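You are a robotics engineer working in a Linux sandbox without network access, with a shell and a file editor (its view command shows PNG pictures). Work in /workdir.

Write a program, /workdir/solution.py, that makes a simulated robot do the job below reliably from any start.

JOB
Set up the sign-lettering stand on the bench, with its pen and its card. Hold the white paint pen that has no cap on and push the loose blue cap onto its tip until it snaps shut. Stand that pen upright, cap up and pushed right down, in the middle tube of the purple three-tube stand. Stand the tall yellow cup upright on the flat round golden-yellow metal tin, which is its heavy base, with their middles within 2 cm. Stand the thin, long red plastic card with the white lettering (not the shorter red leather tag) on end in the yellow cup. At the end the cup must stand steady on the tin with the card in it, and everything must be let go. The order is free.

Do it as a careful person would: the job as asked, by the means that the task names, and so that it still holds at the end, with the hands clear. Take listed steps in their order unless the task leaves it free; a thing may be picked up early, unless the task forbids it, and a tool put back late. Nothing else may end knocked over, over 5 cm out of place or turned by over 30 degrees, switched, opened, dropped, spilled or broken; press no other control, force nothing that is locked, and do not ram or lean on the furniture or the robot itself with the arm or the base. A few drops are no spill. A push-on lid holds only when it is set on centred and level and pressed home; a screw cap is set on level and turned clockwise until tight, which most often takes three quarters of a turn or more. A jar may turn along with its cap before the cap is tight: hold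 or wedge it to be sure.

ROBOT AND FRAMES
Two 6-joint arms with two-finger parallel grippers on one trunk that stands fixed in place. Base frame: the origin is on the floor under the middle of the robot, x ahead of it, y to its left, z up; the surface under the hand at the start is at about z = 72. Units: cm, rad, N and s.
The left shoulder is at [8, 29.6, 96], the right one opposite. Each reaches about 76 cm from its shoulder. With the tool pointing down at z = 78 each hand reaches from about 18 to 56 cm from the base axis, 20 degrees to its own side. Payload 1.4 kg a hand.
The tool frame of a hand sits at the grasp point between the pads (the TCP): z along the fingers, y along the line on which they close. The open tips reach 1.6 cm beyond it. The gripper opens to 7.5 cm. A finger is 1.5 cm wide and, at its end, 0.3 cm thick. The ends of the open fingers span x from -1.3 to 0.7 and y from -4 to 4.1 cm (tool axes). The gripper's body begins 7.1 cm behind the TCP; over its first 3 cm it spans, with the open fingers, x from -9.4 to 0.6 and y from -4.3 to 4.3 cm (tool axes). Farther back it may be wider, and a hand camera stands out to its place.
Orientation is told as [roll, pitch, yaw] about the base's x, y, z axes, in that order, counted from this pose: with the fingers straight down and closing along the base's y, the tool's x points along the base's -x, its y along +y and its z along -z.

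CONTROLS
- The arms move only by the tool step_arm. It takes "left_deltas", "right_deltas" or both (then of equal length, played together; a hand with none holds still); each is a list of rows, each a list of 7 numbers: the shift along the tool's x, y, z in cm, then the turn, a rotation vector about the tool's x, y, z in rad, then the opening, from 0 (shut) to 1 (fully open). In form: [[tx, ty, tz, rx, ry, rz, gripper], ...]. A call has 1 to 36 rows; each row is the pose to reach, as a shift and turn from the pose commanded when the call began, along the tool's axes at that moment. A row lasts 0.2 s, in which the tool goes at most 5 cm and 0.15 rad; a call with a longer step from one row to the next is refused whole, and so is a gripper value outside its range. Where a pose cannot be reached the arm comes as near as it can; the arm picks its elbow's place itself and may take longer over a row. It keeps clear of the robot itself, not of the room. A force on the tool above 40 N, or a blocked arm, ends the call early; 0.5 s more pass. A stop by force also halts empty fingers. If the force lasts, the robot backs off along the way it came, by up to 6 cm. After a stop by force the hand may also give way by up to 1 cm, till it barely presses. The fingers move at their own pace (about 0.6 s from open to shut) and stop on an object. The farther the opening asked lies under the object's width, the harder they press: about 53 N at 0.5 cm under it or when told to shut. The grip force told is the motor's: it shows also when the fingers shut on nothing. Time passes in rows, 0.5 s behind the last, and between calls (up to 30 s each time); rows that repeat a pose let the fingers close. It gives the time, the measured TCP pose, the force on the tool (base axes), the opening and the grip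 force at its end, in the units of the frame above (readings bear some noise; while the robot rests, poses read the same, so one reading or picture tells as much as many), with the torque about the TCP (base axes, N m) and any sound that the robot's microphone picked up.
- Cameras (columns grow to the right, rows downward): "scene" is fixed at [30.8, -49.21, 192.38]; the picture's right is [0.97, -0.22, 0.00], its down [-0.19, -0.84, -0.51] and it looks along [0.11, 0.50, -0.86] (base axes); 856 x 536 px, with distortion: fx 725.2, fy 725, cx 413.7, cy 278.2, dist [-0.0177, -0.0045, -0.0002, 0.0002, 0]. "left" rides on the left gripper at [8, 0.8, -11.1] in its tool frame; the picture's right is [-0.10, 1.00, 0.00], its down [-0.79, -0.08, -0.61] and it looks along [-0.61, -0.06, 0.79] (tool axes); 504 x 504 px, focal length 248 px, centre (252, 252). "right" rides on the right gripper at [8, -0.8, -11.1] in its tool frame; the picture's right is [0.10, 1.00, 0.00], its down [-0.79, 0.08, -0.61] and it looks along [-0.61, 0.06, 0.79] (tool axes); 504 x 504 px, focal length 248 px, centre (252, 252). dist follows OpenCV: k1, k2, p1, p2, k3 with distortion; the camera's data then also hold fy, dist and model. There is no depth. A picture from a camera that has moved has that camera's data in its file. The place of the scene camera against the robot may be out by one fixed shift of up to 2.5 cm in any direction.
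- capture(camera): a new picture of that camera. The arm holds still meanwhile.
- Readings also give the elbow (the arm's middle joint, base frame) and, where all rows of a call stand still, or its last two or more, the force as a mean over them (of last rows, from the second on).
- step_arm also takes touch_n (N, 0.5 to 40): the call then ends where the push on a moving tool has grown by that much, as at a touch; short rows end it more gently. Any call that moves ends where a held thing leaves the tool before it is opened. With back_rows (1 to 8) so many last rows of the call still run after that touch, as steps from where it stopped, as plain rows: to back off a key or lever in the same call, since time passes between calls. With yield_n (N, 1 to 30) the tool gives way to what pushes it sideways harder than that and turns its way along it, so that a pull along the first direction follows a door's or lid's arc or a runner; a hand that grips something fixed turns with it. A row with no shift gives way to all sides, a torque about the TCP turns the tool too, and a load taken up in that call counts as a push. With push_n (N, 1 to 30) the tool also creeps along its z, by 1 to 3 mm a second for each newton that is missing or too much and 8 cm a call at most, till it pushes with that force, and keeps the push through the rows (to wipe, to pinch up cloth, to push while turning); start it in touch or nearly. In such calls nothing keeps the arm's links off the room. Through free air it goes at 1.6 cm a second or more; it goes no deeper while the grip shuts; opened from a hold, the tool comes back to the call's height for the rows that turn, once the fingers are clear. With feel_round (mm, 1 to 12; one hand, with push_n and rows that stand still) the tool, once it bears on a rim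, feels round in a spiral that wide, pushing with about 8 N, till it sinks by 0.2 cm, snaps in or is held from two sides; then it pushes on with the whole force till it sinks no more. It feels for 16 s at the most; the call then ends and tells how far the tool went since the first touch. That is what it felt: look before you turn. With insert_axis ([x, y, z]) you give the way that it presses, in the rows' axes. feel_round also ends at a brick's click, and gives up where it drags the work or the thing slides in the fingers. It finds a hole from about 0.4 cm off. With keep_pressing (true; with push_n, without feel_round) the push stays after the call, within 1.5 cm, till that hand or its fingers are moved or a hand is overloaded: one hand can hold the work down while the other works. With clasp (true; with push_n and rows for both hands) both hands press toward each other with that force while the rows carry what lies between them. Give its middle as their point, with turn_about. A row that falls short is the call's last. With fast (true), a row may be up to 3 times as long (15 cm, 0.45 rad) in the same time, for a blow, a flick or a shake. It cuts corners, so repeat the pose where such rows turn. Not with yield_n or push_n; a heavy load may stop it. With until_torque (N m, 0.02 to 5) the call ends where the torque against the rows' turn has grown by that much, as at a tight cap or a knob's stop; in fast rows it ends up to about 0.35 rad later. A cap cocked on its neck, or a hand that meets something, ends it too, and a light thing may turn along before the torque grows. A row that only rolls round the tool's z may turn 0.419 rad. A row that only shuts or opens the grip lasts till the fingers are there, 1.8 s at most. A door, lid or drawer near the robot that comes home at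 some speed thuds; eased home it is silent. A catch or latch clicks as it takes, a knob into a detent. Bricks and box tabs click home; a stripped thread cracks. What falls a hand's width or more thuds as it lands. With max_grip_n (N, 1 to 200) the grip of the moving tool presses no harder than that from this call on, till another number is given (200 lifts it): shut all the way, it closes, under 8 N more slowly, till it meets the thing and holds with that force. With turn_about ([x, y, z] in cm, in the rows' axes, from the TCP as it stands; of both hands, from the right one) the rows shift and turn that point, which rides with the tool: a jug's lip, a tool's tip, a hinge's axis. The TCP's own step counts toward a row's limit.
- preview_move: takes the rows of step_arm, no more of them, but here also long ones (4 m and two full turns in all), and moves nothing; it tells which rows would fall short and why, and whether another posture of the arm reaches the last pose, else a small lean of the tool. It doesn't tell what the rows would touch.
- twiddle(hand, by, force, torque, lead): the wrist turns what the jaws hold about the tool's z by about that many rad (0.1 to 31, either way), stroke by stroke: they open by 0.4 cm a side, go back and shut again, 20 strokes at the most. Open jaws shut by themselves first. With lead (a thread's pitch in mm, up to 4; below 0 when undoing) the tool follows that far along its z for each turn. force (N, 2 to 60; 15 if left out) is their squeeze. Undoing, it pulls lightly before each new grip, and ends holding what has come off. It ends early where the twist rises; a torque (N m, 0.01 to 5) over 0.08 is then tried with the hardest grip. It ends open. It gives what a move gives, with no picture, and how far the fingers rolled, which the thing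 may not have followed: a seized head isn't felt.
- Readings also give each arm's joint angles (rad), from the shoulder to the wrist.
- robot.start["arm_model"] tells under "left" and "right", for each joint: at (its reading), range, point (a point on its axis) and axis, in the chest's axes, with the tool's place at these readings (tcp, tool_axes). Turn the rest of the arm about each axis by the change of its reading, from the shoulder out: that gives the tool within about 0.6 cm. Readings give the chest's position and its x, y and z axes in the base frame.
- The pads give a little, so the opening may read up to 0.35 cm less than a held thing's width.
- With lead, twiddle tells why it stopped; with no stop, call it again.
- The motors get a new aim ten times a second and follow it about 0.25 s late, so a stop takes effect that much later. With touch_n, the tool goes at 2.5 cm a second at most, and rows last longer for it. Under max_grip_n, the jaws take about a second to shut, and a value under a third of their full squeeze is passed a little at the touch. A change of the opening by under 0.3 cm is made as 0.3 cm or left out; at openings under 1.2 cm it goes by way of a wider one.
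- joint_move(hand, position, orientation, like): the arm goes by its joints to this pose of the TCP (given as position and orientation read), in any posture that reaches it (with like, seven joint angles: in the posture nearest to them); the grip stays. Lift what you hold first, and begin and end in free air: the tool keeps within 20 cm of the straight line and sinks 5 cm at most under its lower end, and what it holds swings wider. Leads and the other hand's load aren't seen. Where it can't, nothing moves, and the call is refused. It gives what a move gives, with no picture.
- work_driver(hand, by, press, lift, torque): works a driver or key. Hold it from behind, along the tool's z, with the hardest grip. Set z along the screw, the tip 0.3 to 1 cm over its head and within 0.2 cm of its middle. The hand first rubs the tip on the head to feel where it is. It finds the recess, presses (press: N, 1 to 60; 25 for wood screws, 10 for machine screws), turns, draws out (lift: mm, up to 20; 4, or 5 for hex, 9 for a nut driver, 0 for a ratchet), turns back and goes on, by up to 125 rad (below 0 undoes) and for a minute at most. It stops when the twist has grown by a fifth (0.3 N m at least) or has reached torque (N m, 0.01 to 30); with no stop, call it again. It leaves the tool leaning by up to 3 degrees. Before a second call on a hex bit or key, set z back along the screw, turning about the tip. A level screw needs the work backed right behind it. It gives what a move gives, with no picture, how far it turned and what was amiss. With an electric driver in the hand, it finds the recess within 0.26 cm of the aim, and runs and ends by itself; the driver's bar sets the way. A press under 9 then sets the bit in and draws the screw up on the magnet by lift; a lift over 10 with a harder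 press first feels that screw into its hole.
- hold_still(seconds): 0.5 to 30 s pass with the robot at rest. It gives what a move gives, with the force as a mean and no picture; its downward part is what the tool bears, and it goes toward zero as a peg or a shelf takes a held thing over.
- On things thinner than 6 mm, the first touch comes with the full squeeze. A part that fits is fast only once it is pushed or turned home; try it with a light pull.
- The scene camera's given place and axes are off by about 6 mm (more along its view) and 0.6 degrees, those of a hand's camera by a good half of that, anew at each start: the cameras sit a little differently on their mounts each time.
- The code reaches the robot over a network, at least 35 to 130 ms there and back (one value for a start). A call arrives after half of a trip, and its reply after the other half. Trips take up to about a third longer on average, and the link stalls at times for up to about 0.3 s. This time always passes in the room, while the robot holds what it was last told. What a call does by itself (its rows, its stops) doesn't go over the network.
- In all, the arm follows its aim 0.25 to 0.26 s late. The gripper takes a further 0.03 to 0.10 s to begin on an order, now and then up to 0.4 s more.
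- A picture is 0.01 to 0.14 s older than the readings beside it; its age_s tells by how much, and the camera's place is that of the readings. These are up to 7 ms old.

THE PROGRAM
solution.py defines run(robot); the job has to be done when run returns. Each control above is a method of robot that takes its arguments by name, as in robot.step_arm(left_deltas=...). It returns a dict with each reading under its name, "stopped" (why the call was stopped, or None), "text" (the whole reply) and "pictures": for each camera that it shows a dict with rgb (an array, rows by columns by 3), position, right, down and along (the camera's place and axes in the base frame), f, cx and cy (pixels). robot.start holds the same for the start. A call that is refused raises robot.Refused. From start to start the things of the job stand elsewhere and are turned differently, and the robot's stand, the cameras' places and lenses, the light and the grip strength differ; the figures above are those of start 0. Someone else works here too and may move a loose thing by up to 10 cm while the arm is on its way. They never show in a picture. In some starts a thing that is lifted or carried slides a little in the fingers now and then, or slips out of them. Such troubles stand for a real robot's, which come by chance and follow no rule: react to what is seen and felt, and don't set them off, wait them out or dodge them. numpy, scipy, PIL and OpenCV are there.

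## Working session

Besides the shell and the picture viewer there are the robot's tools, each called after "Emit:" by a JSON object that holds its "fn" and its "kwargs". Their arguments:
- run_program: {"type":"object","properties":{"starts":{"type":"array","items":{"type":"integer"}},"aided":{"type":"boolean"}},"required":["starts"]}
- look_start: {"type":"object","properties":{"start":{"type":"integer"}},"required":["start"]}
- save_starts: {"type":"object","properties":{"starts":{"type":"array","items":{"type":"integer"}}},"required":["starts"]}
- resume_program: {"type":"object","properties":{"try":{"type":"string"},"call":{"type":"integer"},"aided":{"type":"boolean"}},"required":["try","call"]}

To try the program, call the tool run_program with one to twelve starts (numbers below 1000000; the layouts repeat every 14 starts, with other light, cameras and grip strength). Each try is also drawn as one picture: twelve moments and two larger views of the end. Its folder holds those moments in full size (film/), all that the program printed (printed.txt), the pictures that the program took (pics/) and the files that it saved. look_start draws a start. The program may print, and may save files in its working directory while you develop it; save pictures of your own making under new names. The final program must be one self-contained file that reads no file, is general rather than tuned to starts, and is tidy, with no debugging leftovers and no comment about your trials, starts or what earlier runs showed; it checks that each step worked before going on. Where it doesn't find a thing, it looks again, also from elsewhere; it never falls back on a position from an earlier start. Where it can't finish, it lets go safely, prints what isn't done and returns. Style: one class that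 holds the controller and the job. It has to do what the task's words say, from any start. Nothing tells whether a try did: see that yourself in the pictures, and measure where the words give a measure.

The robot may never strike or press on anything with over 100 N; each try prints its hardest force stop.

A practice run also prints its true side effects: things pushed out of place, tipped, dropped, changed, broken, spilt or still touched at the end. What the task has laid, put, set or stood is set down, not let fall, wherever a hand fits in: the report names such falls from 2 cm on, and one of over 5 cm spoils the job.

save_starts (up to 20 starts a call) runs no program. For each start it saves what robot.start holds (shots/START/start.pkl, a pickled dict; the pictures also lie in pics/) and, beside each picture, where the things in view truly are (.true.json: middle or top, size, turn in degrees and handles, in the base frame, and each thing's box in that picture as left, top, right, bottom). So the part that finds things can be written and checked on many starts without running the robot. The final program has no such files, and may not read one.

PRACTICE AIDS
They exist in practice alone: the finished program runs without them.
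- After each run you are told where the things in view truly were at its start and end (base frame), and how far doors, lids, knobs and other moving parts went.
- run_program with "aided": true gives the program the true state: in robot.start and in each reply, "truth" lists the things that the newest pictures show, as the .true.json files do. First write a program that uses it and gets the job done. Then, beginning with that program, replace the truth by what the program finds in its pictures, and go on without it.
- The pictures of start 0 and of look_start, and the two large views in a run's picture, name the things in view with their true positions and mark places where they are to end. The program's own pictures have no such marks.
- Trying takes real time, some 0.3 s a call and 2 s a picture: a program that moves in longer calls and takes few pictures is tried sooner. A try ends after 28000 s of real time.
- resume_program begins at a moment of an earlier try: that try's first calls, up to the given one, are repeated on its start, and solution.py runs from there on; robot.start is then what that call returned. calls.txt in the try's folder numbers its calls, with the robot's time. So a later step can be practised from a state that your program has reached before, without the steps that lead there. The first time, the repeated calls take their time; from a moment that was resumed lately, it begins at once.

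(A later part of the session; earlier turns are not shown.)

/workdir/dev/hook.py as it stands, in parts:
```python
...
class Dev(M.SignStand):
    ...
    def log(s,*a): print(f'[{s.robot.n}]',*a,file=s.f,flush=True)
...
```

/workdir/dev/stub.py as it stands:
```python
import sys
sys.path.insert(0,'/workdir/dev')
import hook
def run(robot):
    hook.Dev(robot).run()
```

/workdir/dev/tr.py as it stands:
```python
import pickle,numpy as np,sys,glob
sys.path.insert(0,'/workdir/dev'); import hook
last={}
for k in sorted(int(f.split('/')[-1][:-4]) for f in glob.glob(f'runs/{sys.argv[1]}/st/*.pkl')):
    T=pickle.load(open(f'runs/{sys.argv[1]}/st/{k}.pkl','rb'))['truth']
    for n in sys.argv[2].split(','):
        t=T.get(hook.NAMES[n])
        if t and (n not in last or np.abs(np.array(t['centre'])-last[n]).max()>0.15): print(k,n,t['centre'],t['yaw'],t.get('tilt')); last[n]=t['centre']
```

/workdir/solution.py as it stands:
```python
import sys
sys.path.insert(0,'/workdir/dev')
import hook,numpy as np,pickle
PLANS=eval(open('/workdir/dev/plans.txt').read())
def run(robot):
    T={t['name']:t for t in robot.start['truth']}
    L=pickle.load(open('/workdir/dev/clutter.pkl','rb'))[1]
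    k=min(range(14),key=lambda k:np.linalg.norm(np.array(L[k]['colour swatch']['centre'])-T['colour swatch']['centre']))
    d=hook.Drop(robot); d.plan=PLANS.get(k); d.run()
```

Emit:
{"fn": "run_program", "kwargs": {"starts": [29,30,31,33,36,37], "aided": true}}

```text
start 29: the program ran to its end; ended at 378 s after 256 calls; force stops 0; side effects: none; picture: runs/017_start29/film.png
truly, at the start (base frame, cm): paint pen middle [50.1, -9.9, 72.8], turned 91.0 degrees; paint pen stand middle well top [54.0, 10.0, 72.8], turned 0.0 degrees; pen cup middle [50.1, 33.3, 76.5], turned -119.0 degrees; wax tin middle [46.6, -2.0, 73.0], turned -165.0 degrees; colour swatch middle [51.8, 23.4, 72.2], turned -94.0 degrees; wheeled stand middle [10.5, 299.0, 33.7], turned 0.0 degrees; paint pen cap middle [48.0, -28.0, 74.0], turned 0.0 degrees; badge front middle [61.2, -48.5, 72.3], turned -88.0 degrees; badge back middle [61.2, -40.0, 72.3], turned -88.0 degrees; leather key tag middle [63.0, -58.0, 72.2], turned -88.0 degrees; ball bearing middle [60.5, -28.5, 72.3], turned -92.0 degrees; paint pen stand middle [54.0, 10.0, 74.4], turned 0.0 degrees; badge front middle [68.0, -47.0, 72.3], turned -95.0 degrees; badge back middle [68.0, -39.0, 72.3], turned -95.0 degrees; leather key tag middle [68.0, -57.5, 72.2], turned -95.0 degrees; ball bearing middle [64.5, -30.0, 72.3], turned -88.0 degrees
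truly, at the end (base frame, cm): paint pen middle [54.3, 9.9, 78.9], turned -143.0 degrees; paint pen stand middle well top [54.0, 10.0, 72.8], turned 0.0 degrees; pen cup middle [46.6, -2.1, 78.5], turned -169.0 degrees; wax tin middle [46.6, -2.0, 73.0], turned -165.0 degrees; colour swatch middle [46.4, -2.2, 78.1], turned -57.0 degrees; pen tub top [46.6, -2.1, 74.4], turned -169.0 degrees; wheeled stand middle [10.5, 299.0, 33.7], turned 0.0 degrees; paint pen cap middle [54.3, 9.9, 84.3], turned 78.0 degrees; paint pen stand middle [54.0, 10.0, 74.4], turned 0.0 degrees; ball bearing middle [60.5, -28.5, 72.3], turned -92.0 degrees; idler wheel middle [61.2, -20.0, 72.9], turned -88.0 degrees; printed vase middle [65.1, 27.1, 76.5], turned 20.0 degrees; game turret middle [54.0, 50.0, 74.8], turned -95.0 degrees; printed vase middle [65.2, 38.0, 76.5], turned 0.0 degrees; badge back middle [61.2, -40.0, 72.3], turned -88.0 degrees; ball bearing middle [64.5, -30.0, 72.3], turned -88.0 degrees
truly, parts that move: insert press power switch turns from 0 (shut) to 24 (open) degrees: -0 at the start, -0 to -0 on the way, -0 at the end; bench scale tare button slides from 0 (shut) to 3 (open) mm: -0 at the start, -0 to -0 on the way, -0 at the end
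cap_pen: the cap has slipped out of the right hand
The sign-lettering stand is set up.

start 30: the program ran to its end; ended at 329 s after 211 calls; force stops 0; side effects: none; picture: runs/017_start30/film.png
truly, at the start (base frame, cm): paint pen middle [50.1, -9.9, 72.8], turned 91.0 degrees; paint pen stand middle well top [54.0, 10.0, 72.8], turned 0.0 degrees; pen cup middle [50.1, 28.3, 76.5], turned 107.0 degrees; wax tin middle [49.1, -1.5, 73.0], turned -80.0 degrees; colour swatch middle [38.4, 27.7, 72.2], turned 103.0 degrees; wheeled stand middle [10.5, 299.0, 33.7], turned 0.0 degrees; paint pen stand middle [54.0, 10.0, 74.4], turned 0.0 degrees; paint pen cap middle [48.0, -28.0, 74.0], turned 0.0 degrees; printed vase middle [65.1, 27.1, 76.5], turned 20.0 degrees; badge front middle [61.2, -48.5, 72.3], turned -88.0 degrees; badge back middle [61.2, -40.0, 72.3], turned -88.0 degrees; printed vase middle [65.2, 38.0, 76.5], turned 0.0 degrees; paint pot cap middle [67.5, 12.5, 77.2], turned -92.0 degrees; game turret middle [54.0, 50.0, 74.8], turned -95.0 degrees; leather key tag middle [63.0, -58.0, 72.2], turned -88.0 degrees; paint pot middle [67.5, 12.5, 74.7], turned -92.0 degrees
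truly, at the end (base frame, cm): paint pen middle [54.3, 9.8, 78.9], turned -147.0 degrees; paint pen stand middle well top [54.0, 10.0, 72.8], turned 0.0 degrees; pen cup middle [49.1, -1.6, 78.5], turned 67.0 degrees; wax tin middle [49.1, -1.5, 73.0], turned -80.0 degrees; colour swatch middle [49.1, -1.4, 78.2], turned -57.0 degrees; pen tub top [49.1, -1.6, 74.4], turned 67.0 degrees; wheeled stand middle [10.5, 299.0, 33.7], turned 0.0 degrees; paint pen cap middle [54.3, 9.8, 84.3], turned 40.0 degrees; paint pen stand middle [54.0, 10.0, 74.4], turned 0.0 degrees; ball bearing middle [60.5, -28.5, 72.3], turned -92.0 degrees; idler wheel middle [61.2, -20.0, 72.9], turned -88.0 degrees; printed vase middle [65.1, 27.1, 76.5], turned 20.0 degrees; game turret middle [54.0, 50.0, 74.8], turned -95.0 degrees; badge back middle [61.2, -40.0, 72.3], turned -88.0 degrees; ball bearing middle [64.5, -30.0, 72.3], turned -88.0 degrees; printed vase middle [65.2, 38.0, 76.5], turned 0.0 degrees
truly, parts that move: bench scale tare button slides from 0 (shut) to 3 (open) mm: -0 at the start, -0 to -0 on the way, -0 at the end; insert press power switch turns from 0 (shut) to 24 (open) degrees: -0 at the start, -0 to -0 on the way, -0 at the end
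cap_pen: the pen has slipped out of the right hand
The sign-lettering stand is set up.

start 31: the program ran to its end; ended at 370 s after 240 calls; force stops 0; side effects: none; picture: runs/017_start31/film.png
truly, at the start (base frame, cm): paint pen middle [50.1, -14.9, 72.8], turned 91.0 degrees; paint pen stand middle well top [54.0, 5.0, 72.8], turned 0.0 degrees; pen cup middle [46.4, 26.4, 76.5], turned 45.0 degrees; wax tin middle [47.6, -7.4, 73.0], turned -102.0 degrees; colour swatch middle [37.1, 28.0, 72.2], turned -87.0 degrees; pen tub top [46.4, 26.4, 72.4], turned 45.0 degrees; wheeled stand middle [10.5, 294.0, 33.7], turned 0.0 degrees; paint pen cap middle [48.0, -33.0, 74.0], turned 0.0 degrees; brass insert middle [60.5, -10.5, 72.6], turned -92.0 degrees; paint pen stand middle [54.0, 5.0, 74.4], turned 0.0 degrees; printed mount middle [61.0, -3.5, 72.9], turned -88.0 degrees; idler wheel middle [61.2, -25.0, 72.9], turned -88.0 degrees; brass insert middle [64.0, -12.5, 72.6], turned -88.0 degrees; brass insert middle [67.5, -11.0, 72.6], turned -95.0 degrees; ball bearing middle [60.5, -33.5, 72.3], turned -92.0 degrees; printed mount middle [67.0, -3.0, 72.9], turned -95.0 degrees
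truly, at the end (base frame, cm): paint pen middle [54.4, 4.8, 78.9], turned 54.0 degrees; paint pen stand middle well top [54.1, 5.0, 72.8], turned 0.0 degrees; pen cup middle [47.5, -7.8, 78.5], turned 1.0 degrees; wax tin middle [47.6, -7.4, 73.0], turned -102.0 degrees; colour swatch middle [47.8, -7.5, 78.1], turned -147.0 degrees; pen tub top [47.5, -7.8, 74.4], turned 1.0 degrees; wheeled stand middle [10.5, 294.0, 33.7], turned 0.0 degrees; paint pen cap middle [54.4, 4.8, 84.3], turned -5.0 degrees; game turret middle [54.0, 45.0, 74.8], turned -95.0 degrees; game turret middle [48.0, 51.0, 74.8], turned -88.0 degrees; idler wheel middle [61.2, -25.0, 72.9], turned -88.0 degrees; ball bearing middle [60.5, -33.5, 72.3], turned -92.0 degrees; paint pen stand middle [54.1, 5.0, 74.4], turned 0.0 degrees; printed vase middle [65.1, 22.1, 76.5], turned 20.0 degrees; printed vase middle [65.2, 33.0, 76.5], turned 0.0 degrees; brass insert middle [60.5, -10.5, 72.6], turned -92.0 degrees
truly, parts that move: bench scale tare button slides from 0 (shut) to 3 (open) mm: -0 at the start, -0 to -0 on the way, -0 at the end; insert press power switch turns from 0 (shut) to 24 (open) degrees: -0 at the start, -0 to -0 on the way, -0 at the end
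stand_pen: the pen has slipped out of the left hand
The sign-lettering stand is set up.

start 33: the program ran to its end; ended at 414 s after 255 calls; force stops 0; side effects: bud vase was pushed out of place; picture: runs/017_start33/film.png
truly, at the start (base frame, cm): paint pen middle [50.1, -9.9, 72.8], turned 91.0 degrees; paint pen stand middle well top [54.0, 10.0, 72.8], turned 0.0 degrees; pen cup middle [53.1, 32.0, 76.5], turned -138.0 degrees; wax tin middle [49.8, -1.3, 73.0], turned 98.0 degrees; colour swatch middle [37.4, 13.6, 72.2], turned -18.0 degrees; pen tub top [53.1, 32.0, 72.4], turned -138.0 degrees; wheeled stand middle [10.5, 299.0, 33.7], turned 0.0 degrees; paint pen cap middle [48.0, -28.0, 74.0], turned 0.0 degrees; badge front middle [61.2, -48.5, 72.3], turned -88.0 degrees; badge back middle [61.2, -40.0, 72.3], turned -88.0 degrees; leather key tag middle [63.0, -58.0, 72.2], turned -88.0 degrees; ball bearing middle [60.5, -28.5, 72.3], turned -92.0 degrees; badge front middle [68.0, -47.0, 72.3], turned -95.0 degrees; paint pen stand middle [54.0, 10.0, 74.4], turned 0.0 degrees; badge back middle [68.0, -39.0, 72.3], turned -95.0 degrees; leather key tag middle [68.0, -57.5, 72.2], turned -95.0 degrees
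truly, at the end (base frame, cm): paint pen middle [54.3, 9.9, 78.9], turned 97.0 degrees; paint pen stand middle well top [54.0, 10.0, 72.8], turned 0.0 degrees; pen cup middle [45.5, -4.1, 78.5], turned 173.0 degrees; wax tin middle [45.5, -4.0, 73.0], turned 98.0 degrees; colour swatch middle [44.7, -3.6, 78.0], turned 130.0 degrees; pen tub top [45.5, -4.1, 74.4], turned 173.0 degrees; wheeled stand middle [10.5, 299.0, 33.7], turned 0.0 degrees; paint pen cap middle [54.3, 9.9, 84.3], turned 20.0 degrees; paint pen stand middle [54.0, 10.0, 74.4], turned 0.0 degrees; ball bearing middle [60.5, -28.5, 72.3], turned -92.0 degrees; idler wheel middle [61.2, -20.0, 72.9], turned -88.0 degrees; game turret middle [54.0, 50.0, 74.8], turned -95.0 degrees; badge back middle [61.2, -40.0, 72.3], turned -88.0 degrees; printed vase middle [65.2, 38.0, 76.5], turned 0.0 degrees; ball bearing middle [64.5, -30.0, 72.3], turned -88.0 degrees; game turret middle [48.0, 56.0, 74.8], turned -88.0 degrees
truly, parts that move: bench scale tare button slides from 0 (shut) to 3 (open) mm: -0 at the start, -0 to -0 on the way, -0 at the end; insert press power switch turns from 0 (shut) to 24 (open) degrees: -0 at the start, -0 to -0 on the way, -0 at the end
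stand_cup: the cup has slipped out of the left hand
The sign-lettering stand is set up.

start 36: the program ran to its end; ended at 346 s after 211 calls; force stops 0; side effects: swatch is still touched; swatch was dropped, not set down; picture: runs/017_start36/film.png
truly, at the start (base frame, cm): paint pen middle [50.1, -9.9, 72.8], turned 91.0 degrees; paint pen stand middle well top [54.0, 10.0, 72.8], turned 0.0 degrees; pen cup middle [53.3, 34.9, 76.5], turned -71.0 degrees; wax tin middle [50.1, -0.8, 73.0], turned 130.0 degrees; colour swatch middle [40.8, 9.9, 72.2], turned 166.0 degrees; pen tub top [53.3, 34.9, 72.4], turned -71.0 degrees; wheeled stand middle [10.5, 299.0, 33.7], turned 0.0 degrees; paint pen cap middle [48.0, -28.0, 74.0], turned 0.0 degrees; paint pen stand middle [54.0, 10.0, 74.4], turned 0.0 degrees; badge front middle [61.2, -48.5, 72.3], turned -88.0 degrees; badge back middle [61.2, -40.0, 72.3], turned -88.0 degrees; leather key tag middle [63.0, -58.0, 72.2], turned -88.0 degrees; ball bearing middle [60.5, -28.5, 72.3], turned -92.0 degrees; badge front middle [68.0, -47.0, 72.3], turned -95.0 degrees; printed vase middle [65.1, 27.1, 76.5], turned 20.0 degrees; paint pot cap middle [67.5, 12.5, 77.2], turned -92.0 degrees
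truly, at the end (base frame, cm): paint pen middle [54.2, 9.8, 78.9], turned 105.0 degrees; paint pen stand middle well top [54.0, 10.0, 72.8], turned 0.0 degrees; pen cup middle [50.0, -0.8, 78.5], turned -107.0 degrees; wax tin middle [50.1, -0.8, 73.0], turned 130.0 degrees; pen tub top [50.0, -0.8, 74.4], turned -107.0 degrees; wheeled stand middle [10.5, 299.0, 33.7], turned 0.0 degrees; paint pen cap middle [54.2, 9.8, 84.3], turned 69.0 degrees; paint pen stand middle [54.0, 10.0, 74.4], turned 0.0 degrees; ball bearing middle [60.5, -28.5, 72.3], turned -92.0 degrees; idler wheel middle [61.2, -20.0, 72.9], turned -88.0 degrees; printed vase middle [65.1, 27.1, 76.5], turned 20.0 degrees; game turret middle [54.0, 50.0, 74.8], turned -95.0 degrees; badge back middle [61.2, -40.0, 72.3], turned -88.0 degrees; ball bearing middle [64.5, -30.0, 72.3], turned -88.0 degrees; printed vase middle [65.2, 38.0, 76.5], turned 0.0 degrees; game turret middle [48.0, 56.0, 74.8], turned -88.0 degrees
truly, parts that move: bench scale tare button slides from 0 (shut) to 3 (open) mm: -0 at the start, -0 to -0 on the way, -0 at the end; insert press power switch turns from 0 (shut) to 24 (open) degrees: -0 at the start, -0 to -0 on the way, -0 at the end
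stand_card: the card has slipped out of the right hand
stand_card: the card can't be gripped
stand_card: the card can't be gripped
stand_card: the card can't be gripped
stand_card: the card can't be gripped
stand_card: the card can't be gripped
Not done: the card is not in the cup

start 37: the program ran to its end; ended at 319 s after 176 calls; force stops 0; side effects: none; picture: runs/017_start37/film.png
truly, at the start (base frame, cm): paint pen middle [50.1, -9.9, 72.8], turned 91.0 degrees; paint pen stand middle well top [54.0, 10.0, 72.8], turned 0.0 degrees; pen cup middle [50.2, 34.4, 76.5], turned 178.0 degrees; wax tin middle [50.4, -1.4, 73.0], turned -95.0 degrees; colour swatch middle [41.6, 33.0, 72.2], turned 156.0 degrees; wheeled stand middle [10.5, 299.0, 33.7], turned 0.0 degrees; paint pen cap middle [48.0, -28.0, 74.0], turned 0.0 degrees; badge back middle [61.2, -40.0, 72.3], turned -88.0 degrees; badge front middle [61.2, -48.5, 72.3], turned -88.0 degrees; paint pen stand middle [54.0, 10.0, 74.4], turned 0.0 degrees; ball bearing middle [60.5, -28.5, 72.3], turned -92.0 degrees; printed vase middle [65.1, 27.1, 76.5], turned 20.0 degrees; game turret middle [54.0, 50.0, 74.8], turned -95.0 degrees; ball bearing middle [64.5, -30.0, 72.3], turned -88.0 degrees; game turret middle [48.0, 56.0, 74.8], turned -88.0 degrees; printed vase middle [65.2, 38.0, 76.5], turned 0.0 degrees
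truly, at the end (base frame, cm): paint pen middle [50.1, -9.9, 72.8], turned 91.0 degrees; paint pen stand middle well top [54.0, 10.0, 72.8], turned 0.0 degrees; pen cup middle [50.2, 34.4, 76.5], turned 178.0 degrees; wax tin middle [50.4, -1.4, 73.0], turned -95.0 degrees; colour swatch middle [41.6, 33.0, 72.2], turned 156.0 degrees; wheeled stand middle [10.5, 299.0, 33.7], turned 0.0 degrees; paint pen stand middle [54.0, 10.0, 74.4], turned 0.0 degrees; paint pen cap middle [46.3, 1.7, 72.9], turned 150.0 degrees; ball bearing middle [60.5, -28.5, 72.3], turned -92.0 degrees; idler wheel middle [61.2, -20.0, 72.9], turned -88.0 degrees; printed vase middle [65.1, 27.1, 76.5], turned 20.0 degrees; game turret middle [54.0, 50.0, 74.8], turned -95.0 degrees; printed vase middle [65.2, 38.0, 76.5], turned 0.0 degrees; game turret middle [48.0, 56.0, 74.8], turned -88.0 degrees; badge back middle [61.2, -40.0, 72.3], turned -88.0 degrees; ball bearing middle [64.5, -30.0, 72.3], turned -88.0 degrees
truly, parts that move: insert press power switch turns from 0 (shut) to 24 (open) degrees: -0 at the start, -0 to -0 on the way, -0 at the end
cap_pen: the cap has slipped out of the left hand
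cap_pen: the left arm was stopped: out of reach
cap_pen: the cap couldn't be handed over
cap_pen: the cap couldn't be handed over
cap_pen: the cap couldn't be handed over
cap_pen: the cap couldn't be handed over
Not done: the cap is not on the pen; the pen does not stand in the middle tube; the cup does not stand on the tin; the card is not in the cup
```

```bash
cd /workdir; cp dev/stub.py solution.py; export OMP_NUM_THREADS=1 OPENBLAS_NUM_THREADS=1; cat > dev/l2.sh <<'E'
#!/bin/bash
# l2.sh run pattern thing lines
awk "/$2/{f=1} f" /workdir/runs/$1/log.txt | python3 -c "
import sys,re
keep='$3'.split(',')
for l in list(sys.stdin)[:${4:-30}]:
    l=re.sub(r' +',' ',l.rstrip())
    if ' look ' in l:
        m=re.match(r'(.*? [\d.]+s) ?(.*)',l); l=m[1]+' '+' | '.join(p for p in m[2].split(' | ') if p.split(' ')[0].rstrip('?') in keep)
    if re.match(r'\[\d+\] (move|travel)',l): l=l.split(' err')[0]+' e'+l.split(' err')[1].split(']')[0]+']'
    print(l[:210])
"
E
chmod +x dev/l2.sh; dev/l2.sh 017_start33 DROPPED cup 22; python3 dev/tr.py 017_start33 cup,tin; echo; dev/l2.sh 017_start36 DROPPED card 14;  python3 dev/tr.py 017_start36 card; echo; dev/l2.sh 017_start37 DROPPED cap 42; python3 dev/tr.py 017_start37 cap | head -20
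```

```text
[121] DROPPED cup
[122] FAIL travel left [45.4 -3.8 83.5] the cup has slipped out of the left hand
[122] FAIL put cup the cup has slipped out of the left hand
[122] FAIL stand_cup the cup has slipped out of the left hand
[124] travel left [33. 26. 96.] e [ 0.05 0.2 -0.05]
[125] travel right [42.6 -6.7 90.7] e [-0.1 -0.01 0.12]
[126] look r ['cup'] False 0.2s cup? q0.01 s0.7 m-1
[127] travel right [ 33. -26. 96.] e [ 0.16 -0.02 -0.03]
[128] travel left [42.5 2. 87.5] e [-0.11 0.11 0.03]
[129] look l ['cup'] False 0.2s cup? q0.01 s0.7 m-1
[130] travel left [33.1 2.9 87.5] e [ 0.07 0.08 -0.06]
[131] look l ['cup'] False 0.2s cup? q0.01 s0.6 m-1
[132] travel left [50.2 3.4 86.6] e [-0.21 0.18 0.13]
[133] look l ['cup'] False 0.2s cup? q0.01 s0.7 m-1
[134] travel left [33. 26. 96.] e [0.13 0.18 0.01]
[135] travel right [ 42.5 -18. 87.5] e [-0.09 -0.01 -0.06]
[136] look r ['cup'] False 0.2s cup? q0.01 s0.7 m-1
[137] travel right [ 32.5 -18. 87.5] e [-0.05 0.04 0.05]
[138] look r ['cup'] False 0.2s cup? q0.01 s0.4 m-1
[139] travel right [ 52.1 -17.1 87.5] e [ 0.04 -0.04 0.08]
[140] look r ['cup'] False 0.2s cup? q0.01 s0.3 m-1
[141] travel left [42.1 17.1 87.5] e [-0.28 0.14 -0.01]
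-2 cup [53.1, 32.0, 76.5] -138.0 0
-2 tin [49.8, -1.3, 73.0] 98.0 0
38 tin [45.5, -4.0, 73.0] 98.0 0
119 cup [52.8, 31.9, 77.3] -138.0 1
126 cup [60.7, 27.9, 75.2] 105.0 90
158 cup [60.4, 27.9, 75.6] 104.0 91
163 cup [42.1, -11.9, 77.4] 75.0 90
168 cup [42.2, -10.9, 75.2] 75.0 90
181 cup [42.1, -11.0, 76.2] 75.0 91
186 cup [39.8, 7.3, 81.6] 170.0 54
201 cup [45.1, -4.0, 81.7] 173.0 2
206 cup [45.5, -4.2, 79.1] 173.0 1
211 cup [45.5, -4.1, 78.5] 173.0 0

[171] DROPPED card
[172] FAIL travel right [50.5 -0.4 93.1] the card has slipped out of the right hand
[172] FAIL put card the card has slipped out of the right hand
[172] FAIL stand_card the card has slipped out of the right hand
[174] travel right [48.6 -1.4 92. ] e [ 0.02 -0.03 0.12]
[175] look r ['cup'] True 0.1s 
[176] travel right [ 33. -26. 96.] e [ 0.03 -0.01 0.14]
[177] travel left [47.3 1.1 91.6] e [-0.17 0.08 -0.06]
[178] look l ['cup'] True 0.1s 
[178] red_in_cup False
[179] travel left [33. 26. 96.] e [ 0.06 -0.06 -0.01]
[180] travel right [46.5 -2.4 89. ] e [-0.17 -0.02 0.07]
[181] look r ['card'] False 0.1s 
[182] travel right [ 33. -26. 96.] e [0.1 0.09 0.09]
-2 card [40.8, 9.9, 72.2] 166.0 0
150 card [40.8, 9.8, 73.5] 166.0 0
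154 card [40.0, -8.3, 81.3] 130.0 23
175 card [11.6, -1.3, 10.0] 50.0 3

[43] DROPPED cap
[44] FAIL travel left [41. 13.9 78. ] the cap has slipped out of the left hand
[44] FAIL take right pen the cap has slipped out of the left hand
[44] FAIL fetch right pen the cap has slipped out of the left hand
[44] FAIL cap_pen the cap has slipped out of the left hand
[46] travel left [37.6 15.8 88.4] e [-0.04 0.06 -0.19]
[47] look l ['cap'] True 0.2s cap q1.00 s1.0 m1[ 0.22 -0.07 -0.03]
[47] find cap
[47] lay_down right
[48] travel left [33. 36.8 96. ] e [-0.08 0.02 -0.13]
[49] grip right 3.7199999999999998 w 3.71 f 0.1
[51] travel right [40.8 10.6 80.6] e [-0.11 -0.22 -0.63]
[52] look r ['cap'] True 0.1s cap q0.75 s1.0 m2[ 0.2 -0.08 -0.03]
[54] move right [40.8 10.6 77.6] e [ 0.03 -0.1 -0.01]
[55] look r ['cap'] True 0.1s cap q0.72 s1.0 m0[ 0.2 -0.08 -0.03]
[58] move right [40.8 10.6 74.3] e [-0. 0.02 0. ]
[59] look r ['cap'] True 0.1s cap q0.77 s1.0 m4[ 0.2 -0.06 -0.03]
[60] move right [40.8 10.6 73.4] e [ 0.1 -0.21 0.35]
[61] grip right 0 200 w 1.66 f 57.6
[62] move right [40.9 10.5 75.3] e [-0.04 -0.05 -0.31]
[63] look r ['cap'] True 0.1s cap q0.89 s0.5 m0[ 0.29 -0.15 0.02]
[63] take right cap True
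[63] fetch right cap
[63] lay_down left
[64] grip left 3.7199999999999998 w 3.71 f 0.1
[66] travel right [43.6 6.9 82.2] e [-0.17 -0.08 -0.43]
[67] look r ['cap'] True 0.1s cap q0.77 s0.6 m0[ 0.15 -0.12 0.01]
[68] reply None ['left hand out of reach, approached as far as the arm can: row 14 (row 14: the arm would meet the other arm; short by 1.3 cm and 0.035 rad)']
[68] FAIL travel left [48.7 12.3 87.3] the left arm was stopped: out of reach
[68] FAIL meet right . the left arm was stopped: out of reach
[68] FAIL hand_over cap the left arm was stopped: out of reach
[68] FAIL cap_pen the left arm was stopped: out of reach
[69] reply None ['right hand out of reach, approached as far as the arm can: row 2 (row 2: the arm would meet the other arm; short by 0.7 cm and 0.017 rad)']
[69] lay_down left
[70] grip left 3.7199999999999998 w 3.71 f 0.1
[71] travel left [33. 26. 96.] e [-0.08 -0.15 -0.26]
[72] travel right [50.3 -2.8 81.7] e [-0.07 0.11 0.51]
[73] look r ['cap'] True 0.1s cap q0.88 s0.5 m1[ 0.11 -0.06 -0.03]
[75] travel left [44.4 2. 88. ] e [-0.09 -0.15 -0.3 ]
[75] meet right .
[76] look l ['cap'] True 0.1s cap q0.90 s0.7 m4[ 0.24 -0.2 -0.05]
[83] move left [47.9 2.1 85. ] e [ 0.04 -0.12 -0.02]
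-2 cap [48.0, -28.0, 74.0] 0.0 0
20 cap [47.9, -28.0, 75.1] 0.0 0
24 cap [42.0, 2.9, 76.3] 42.0 4
29 cap [42.0, 3.0, 74.0] 43.0 0
41 cap [41.9, 3.2, 75.1] 44.0 0
47 cap [39.3, 10.9, 72.9] 79.0 89
63 cap [39.1, 11.0, 74.1] 80.0 91
67 cap [44.3, 8.0, 81.9] -77.0 51
73 cap [49.6, -1.2, 82.8] -54.0 50
102 cap [49.5, -1.3, 83.0] -55.0 50
129 cap [49.4, -1.5, 82.6] -55.0 50
150 cap [49.2, 7.8, 83.5] -26.0 50
170 cap [41.9, 3.8, 75.8] -33.0 88
175 cap [46.3, 1.7, 72.9] 150.0 90
```

View /workdir/runs/017_start33/film.png

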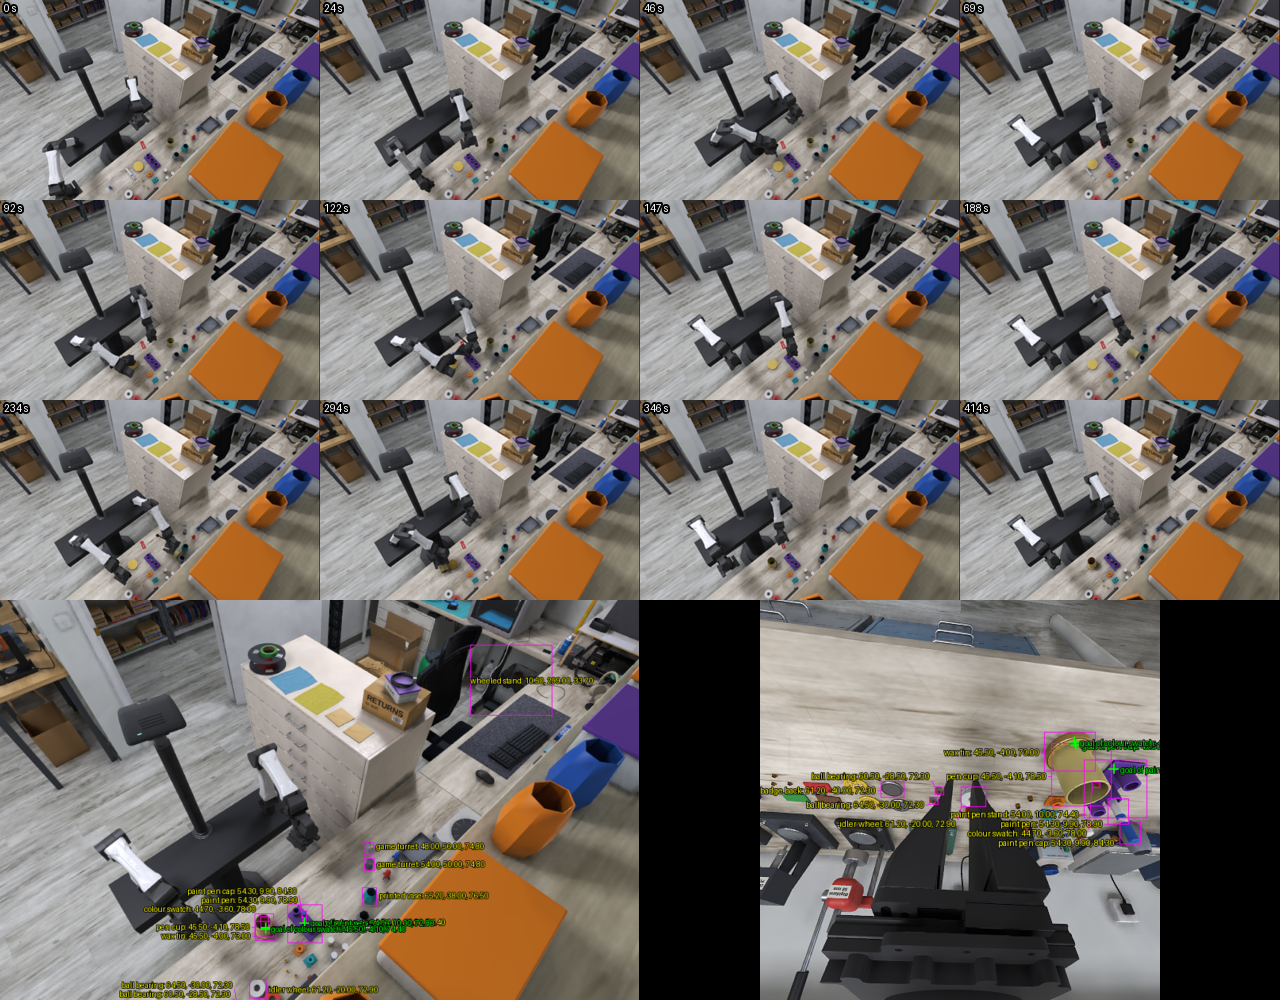

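```bash
cd /workdir; export OMP_NUM_THREADS=1 OPENBLAS_NUM_THREADS=1; dev/l2.sh 017_start37 '^.75. meet' cap 20; grep -B7 DROPPED runs/017_start36/log.txt | cut -c1-110; grep -E "card q" runs/017_start36/log.txt | tail -2 | cut -c1-200;  grep -E "travel" runs/017_start36/log.txt | tail -5 | cut -c1-60; python3 dev/rp.py 017_start37 47,55,76,$(ls runs/017_start37/st | sed 's/.pkl//' | sort -n | awk '$1>80' | head -5 | tr '\n' ',' | sed 's/,$//') cap >/dev/null
```

```text
[75] meet right .
[76] look l ['cap'] True 0.1s cap q0.90 s0.7 m4[ 0.24 -0.2 -0.05]
[83] move left [47.9 2.1 85. ] e [ 0.04 -0.12 -0.02]
[84] look l ['cap'] True 0.1s cap q0.97 s0.8 m15[ 0.16 -0.21 -0.05]
[88] move left [48.5 0.9 84.3] e [-0.04 -0.08 0.13]
[89] look l ['cap'] True 0.1s cap q0.95 s0.8 m12[ 0.17 -0.15 -0.07]
[93] move left [49.2 -0.8 83.4] e [ 0.11 -0.09 0.07]
[94] grip left 0 200 w 2.94 f 56.9
[95] grip left 3.7199999999999998 w 3.74 f 0.1
[96] move left [47.1 4.1 86.1] e [-0.08 -0.34 -0.44]
[96] FAIL hand_over cap the cap couldn't be handed over
[96] FAIL cap_pen the cap couldn't be handed over
[97] lay_down left
[98] grip left 3.7199999999999998 w 3.74 f 0.1
[100] travel left [33. 26. 96.] e [ 0.02 -0.17 -0.34]
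[101] travel right [50.3 -2.8 81.7] e [ 0.06 -0. 0.53]
[102] look r ['cap'] True 0.1s cap q0.86 s0.5 m2[ 0.15 -0.15 -0. ]
[104] travel left [44.3 1.8 88.2] e [-0.05 -0.13 -0.29]
[104] meet right .
[105] look l ['cap'] True 0.1s cap q0.87 s0.7 m1[ 0.22 -0.14 -0.09]
[165] grip right 0 200 w 0.31 f 52.9
[166] grip left 4.49 w 4.49 f 0.1
[167] move left [35.2  0.  85.3] err [ 0.06 -0.15  0.01] [-0.  -0.2  0. ] F[1.8, -3.2, -3.0]
[167] release left 
[168] look r ['card'] True 0.1s stand? q1.00 s0.2 m-1 | tin q1.00 s0.7 m1[0.08 0.33 0.03] | cup? q1.00 s0.2 m-
[168] hand_over card 
[169] travel left [33. 26. 96.] err [-0.07 -0.05 -0.17] [0.1 0.3 0.1] F[-4.1, 1.0, -1.9]
[171] DROPPED card
[168] look r ['card'] True 0.1s stand? q1.00 s0.2 m-1 | tin q1.00 s0.7 m1[0.08 0.33 0.03] | cup? q1.00 s0.2 m-1 | card q1.00 s0.8 m9[0.02 0.39 0.08] | pen? q1.00 s0.2 m-1
[205] look r ['card'] True 0.3s card q0.84 s0.8 m8[ 50.73 -56.86 62.16]
[200] travel left [32.5 18.  87.5] err [ 0.08 -0.15  0.  ] [
[202] travel right [ 41.9 -32.   87.5] err [-0.17  0.05 -0.0
[204] travel right [ 51.9 -32.   87.5] err [-0.17 -0.05  0.0
[210] travel left [33. 26. 96.] err [-0.22 -0.03 -0.01] [-0.
[211] travel right [ 33. -26.  96.] err [0.18 0.03 0.19] [-0
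```

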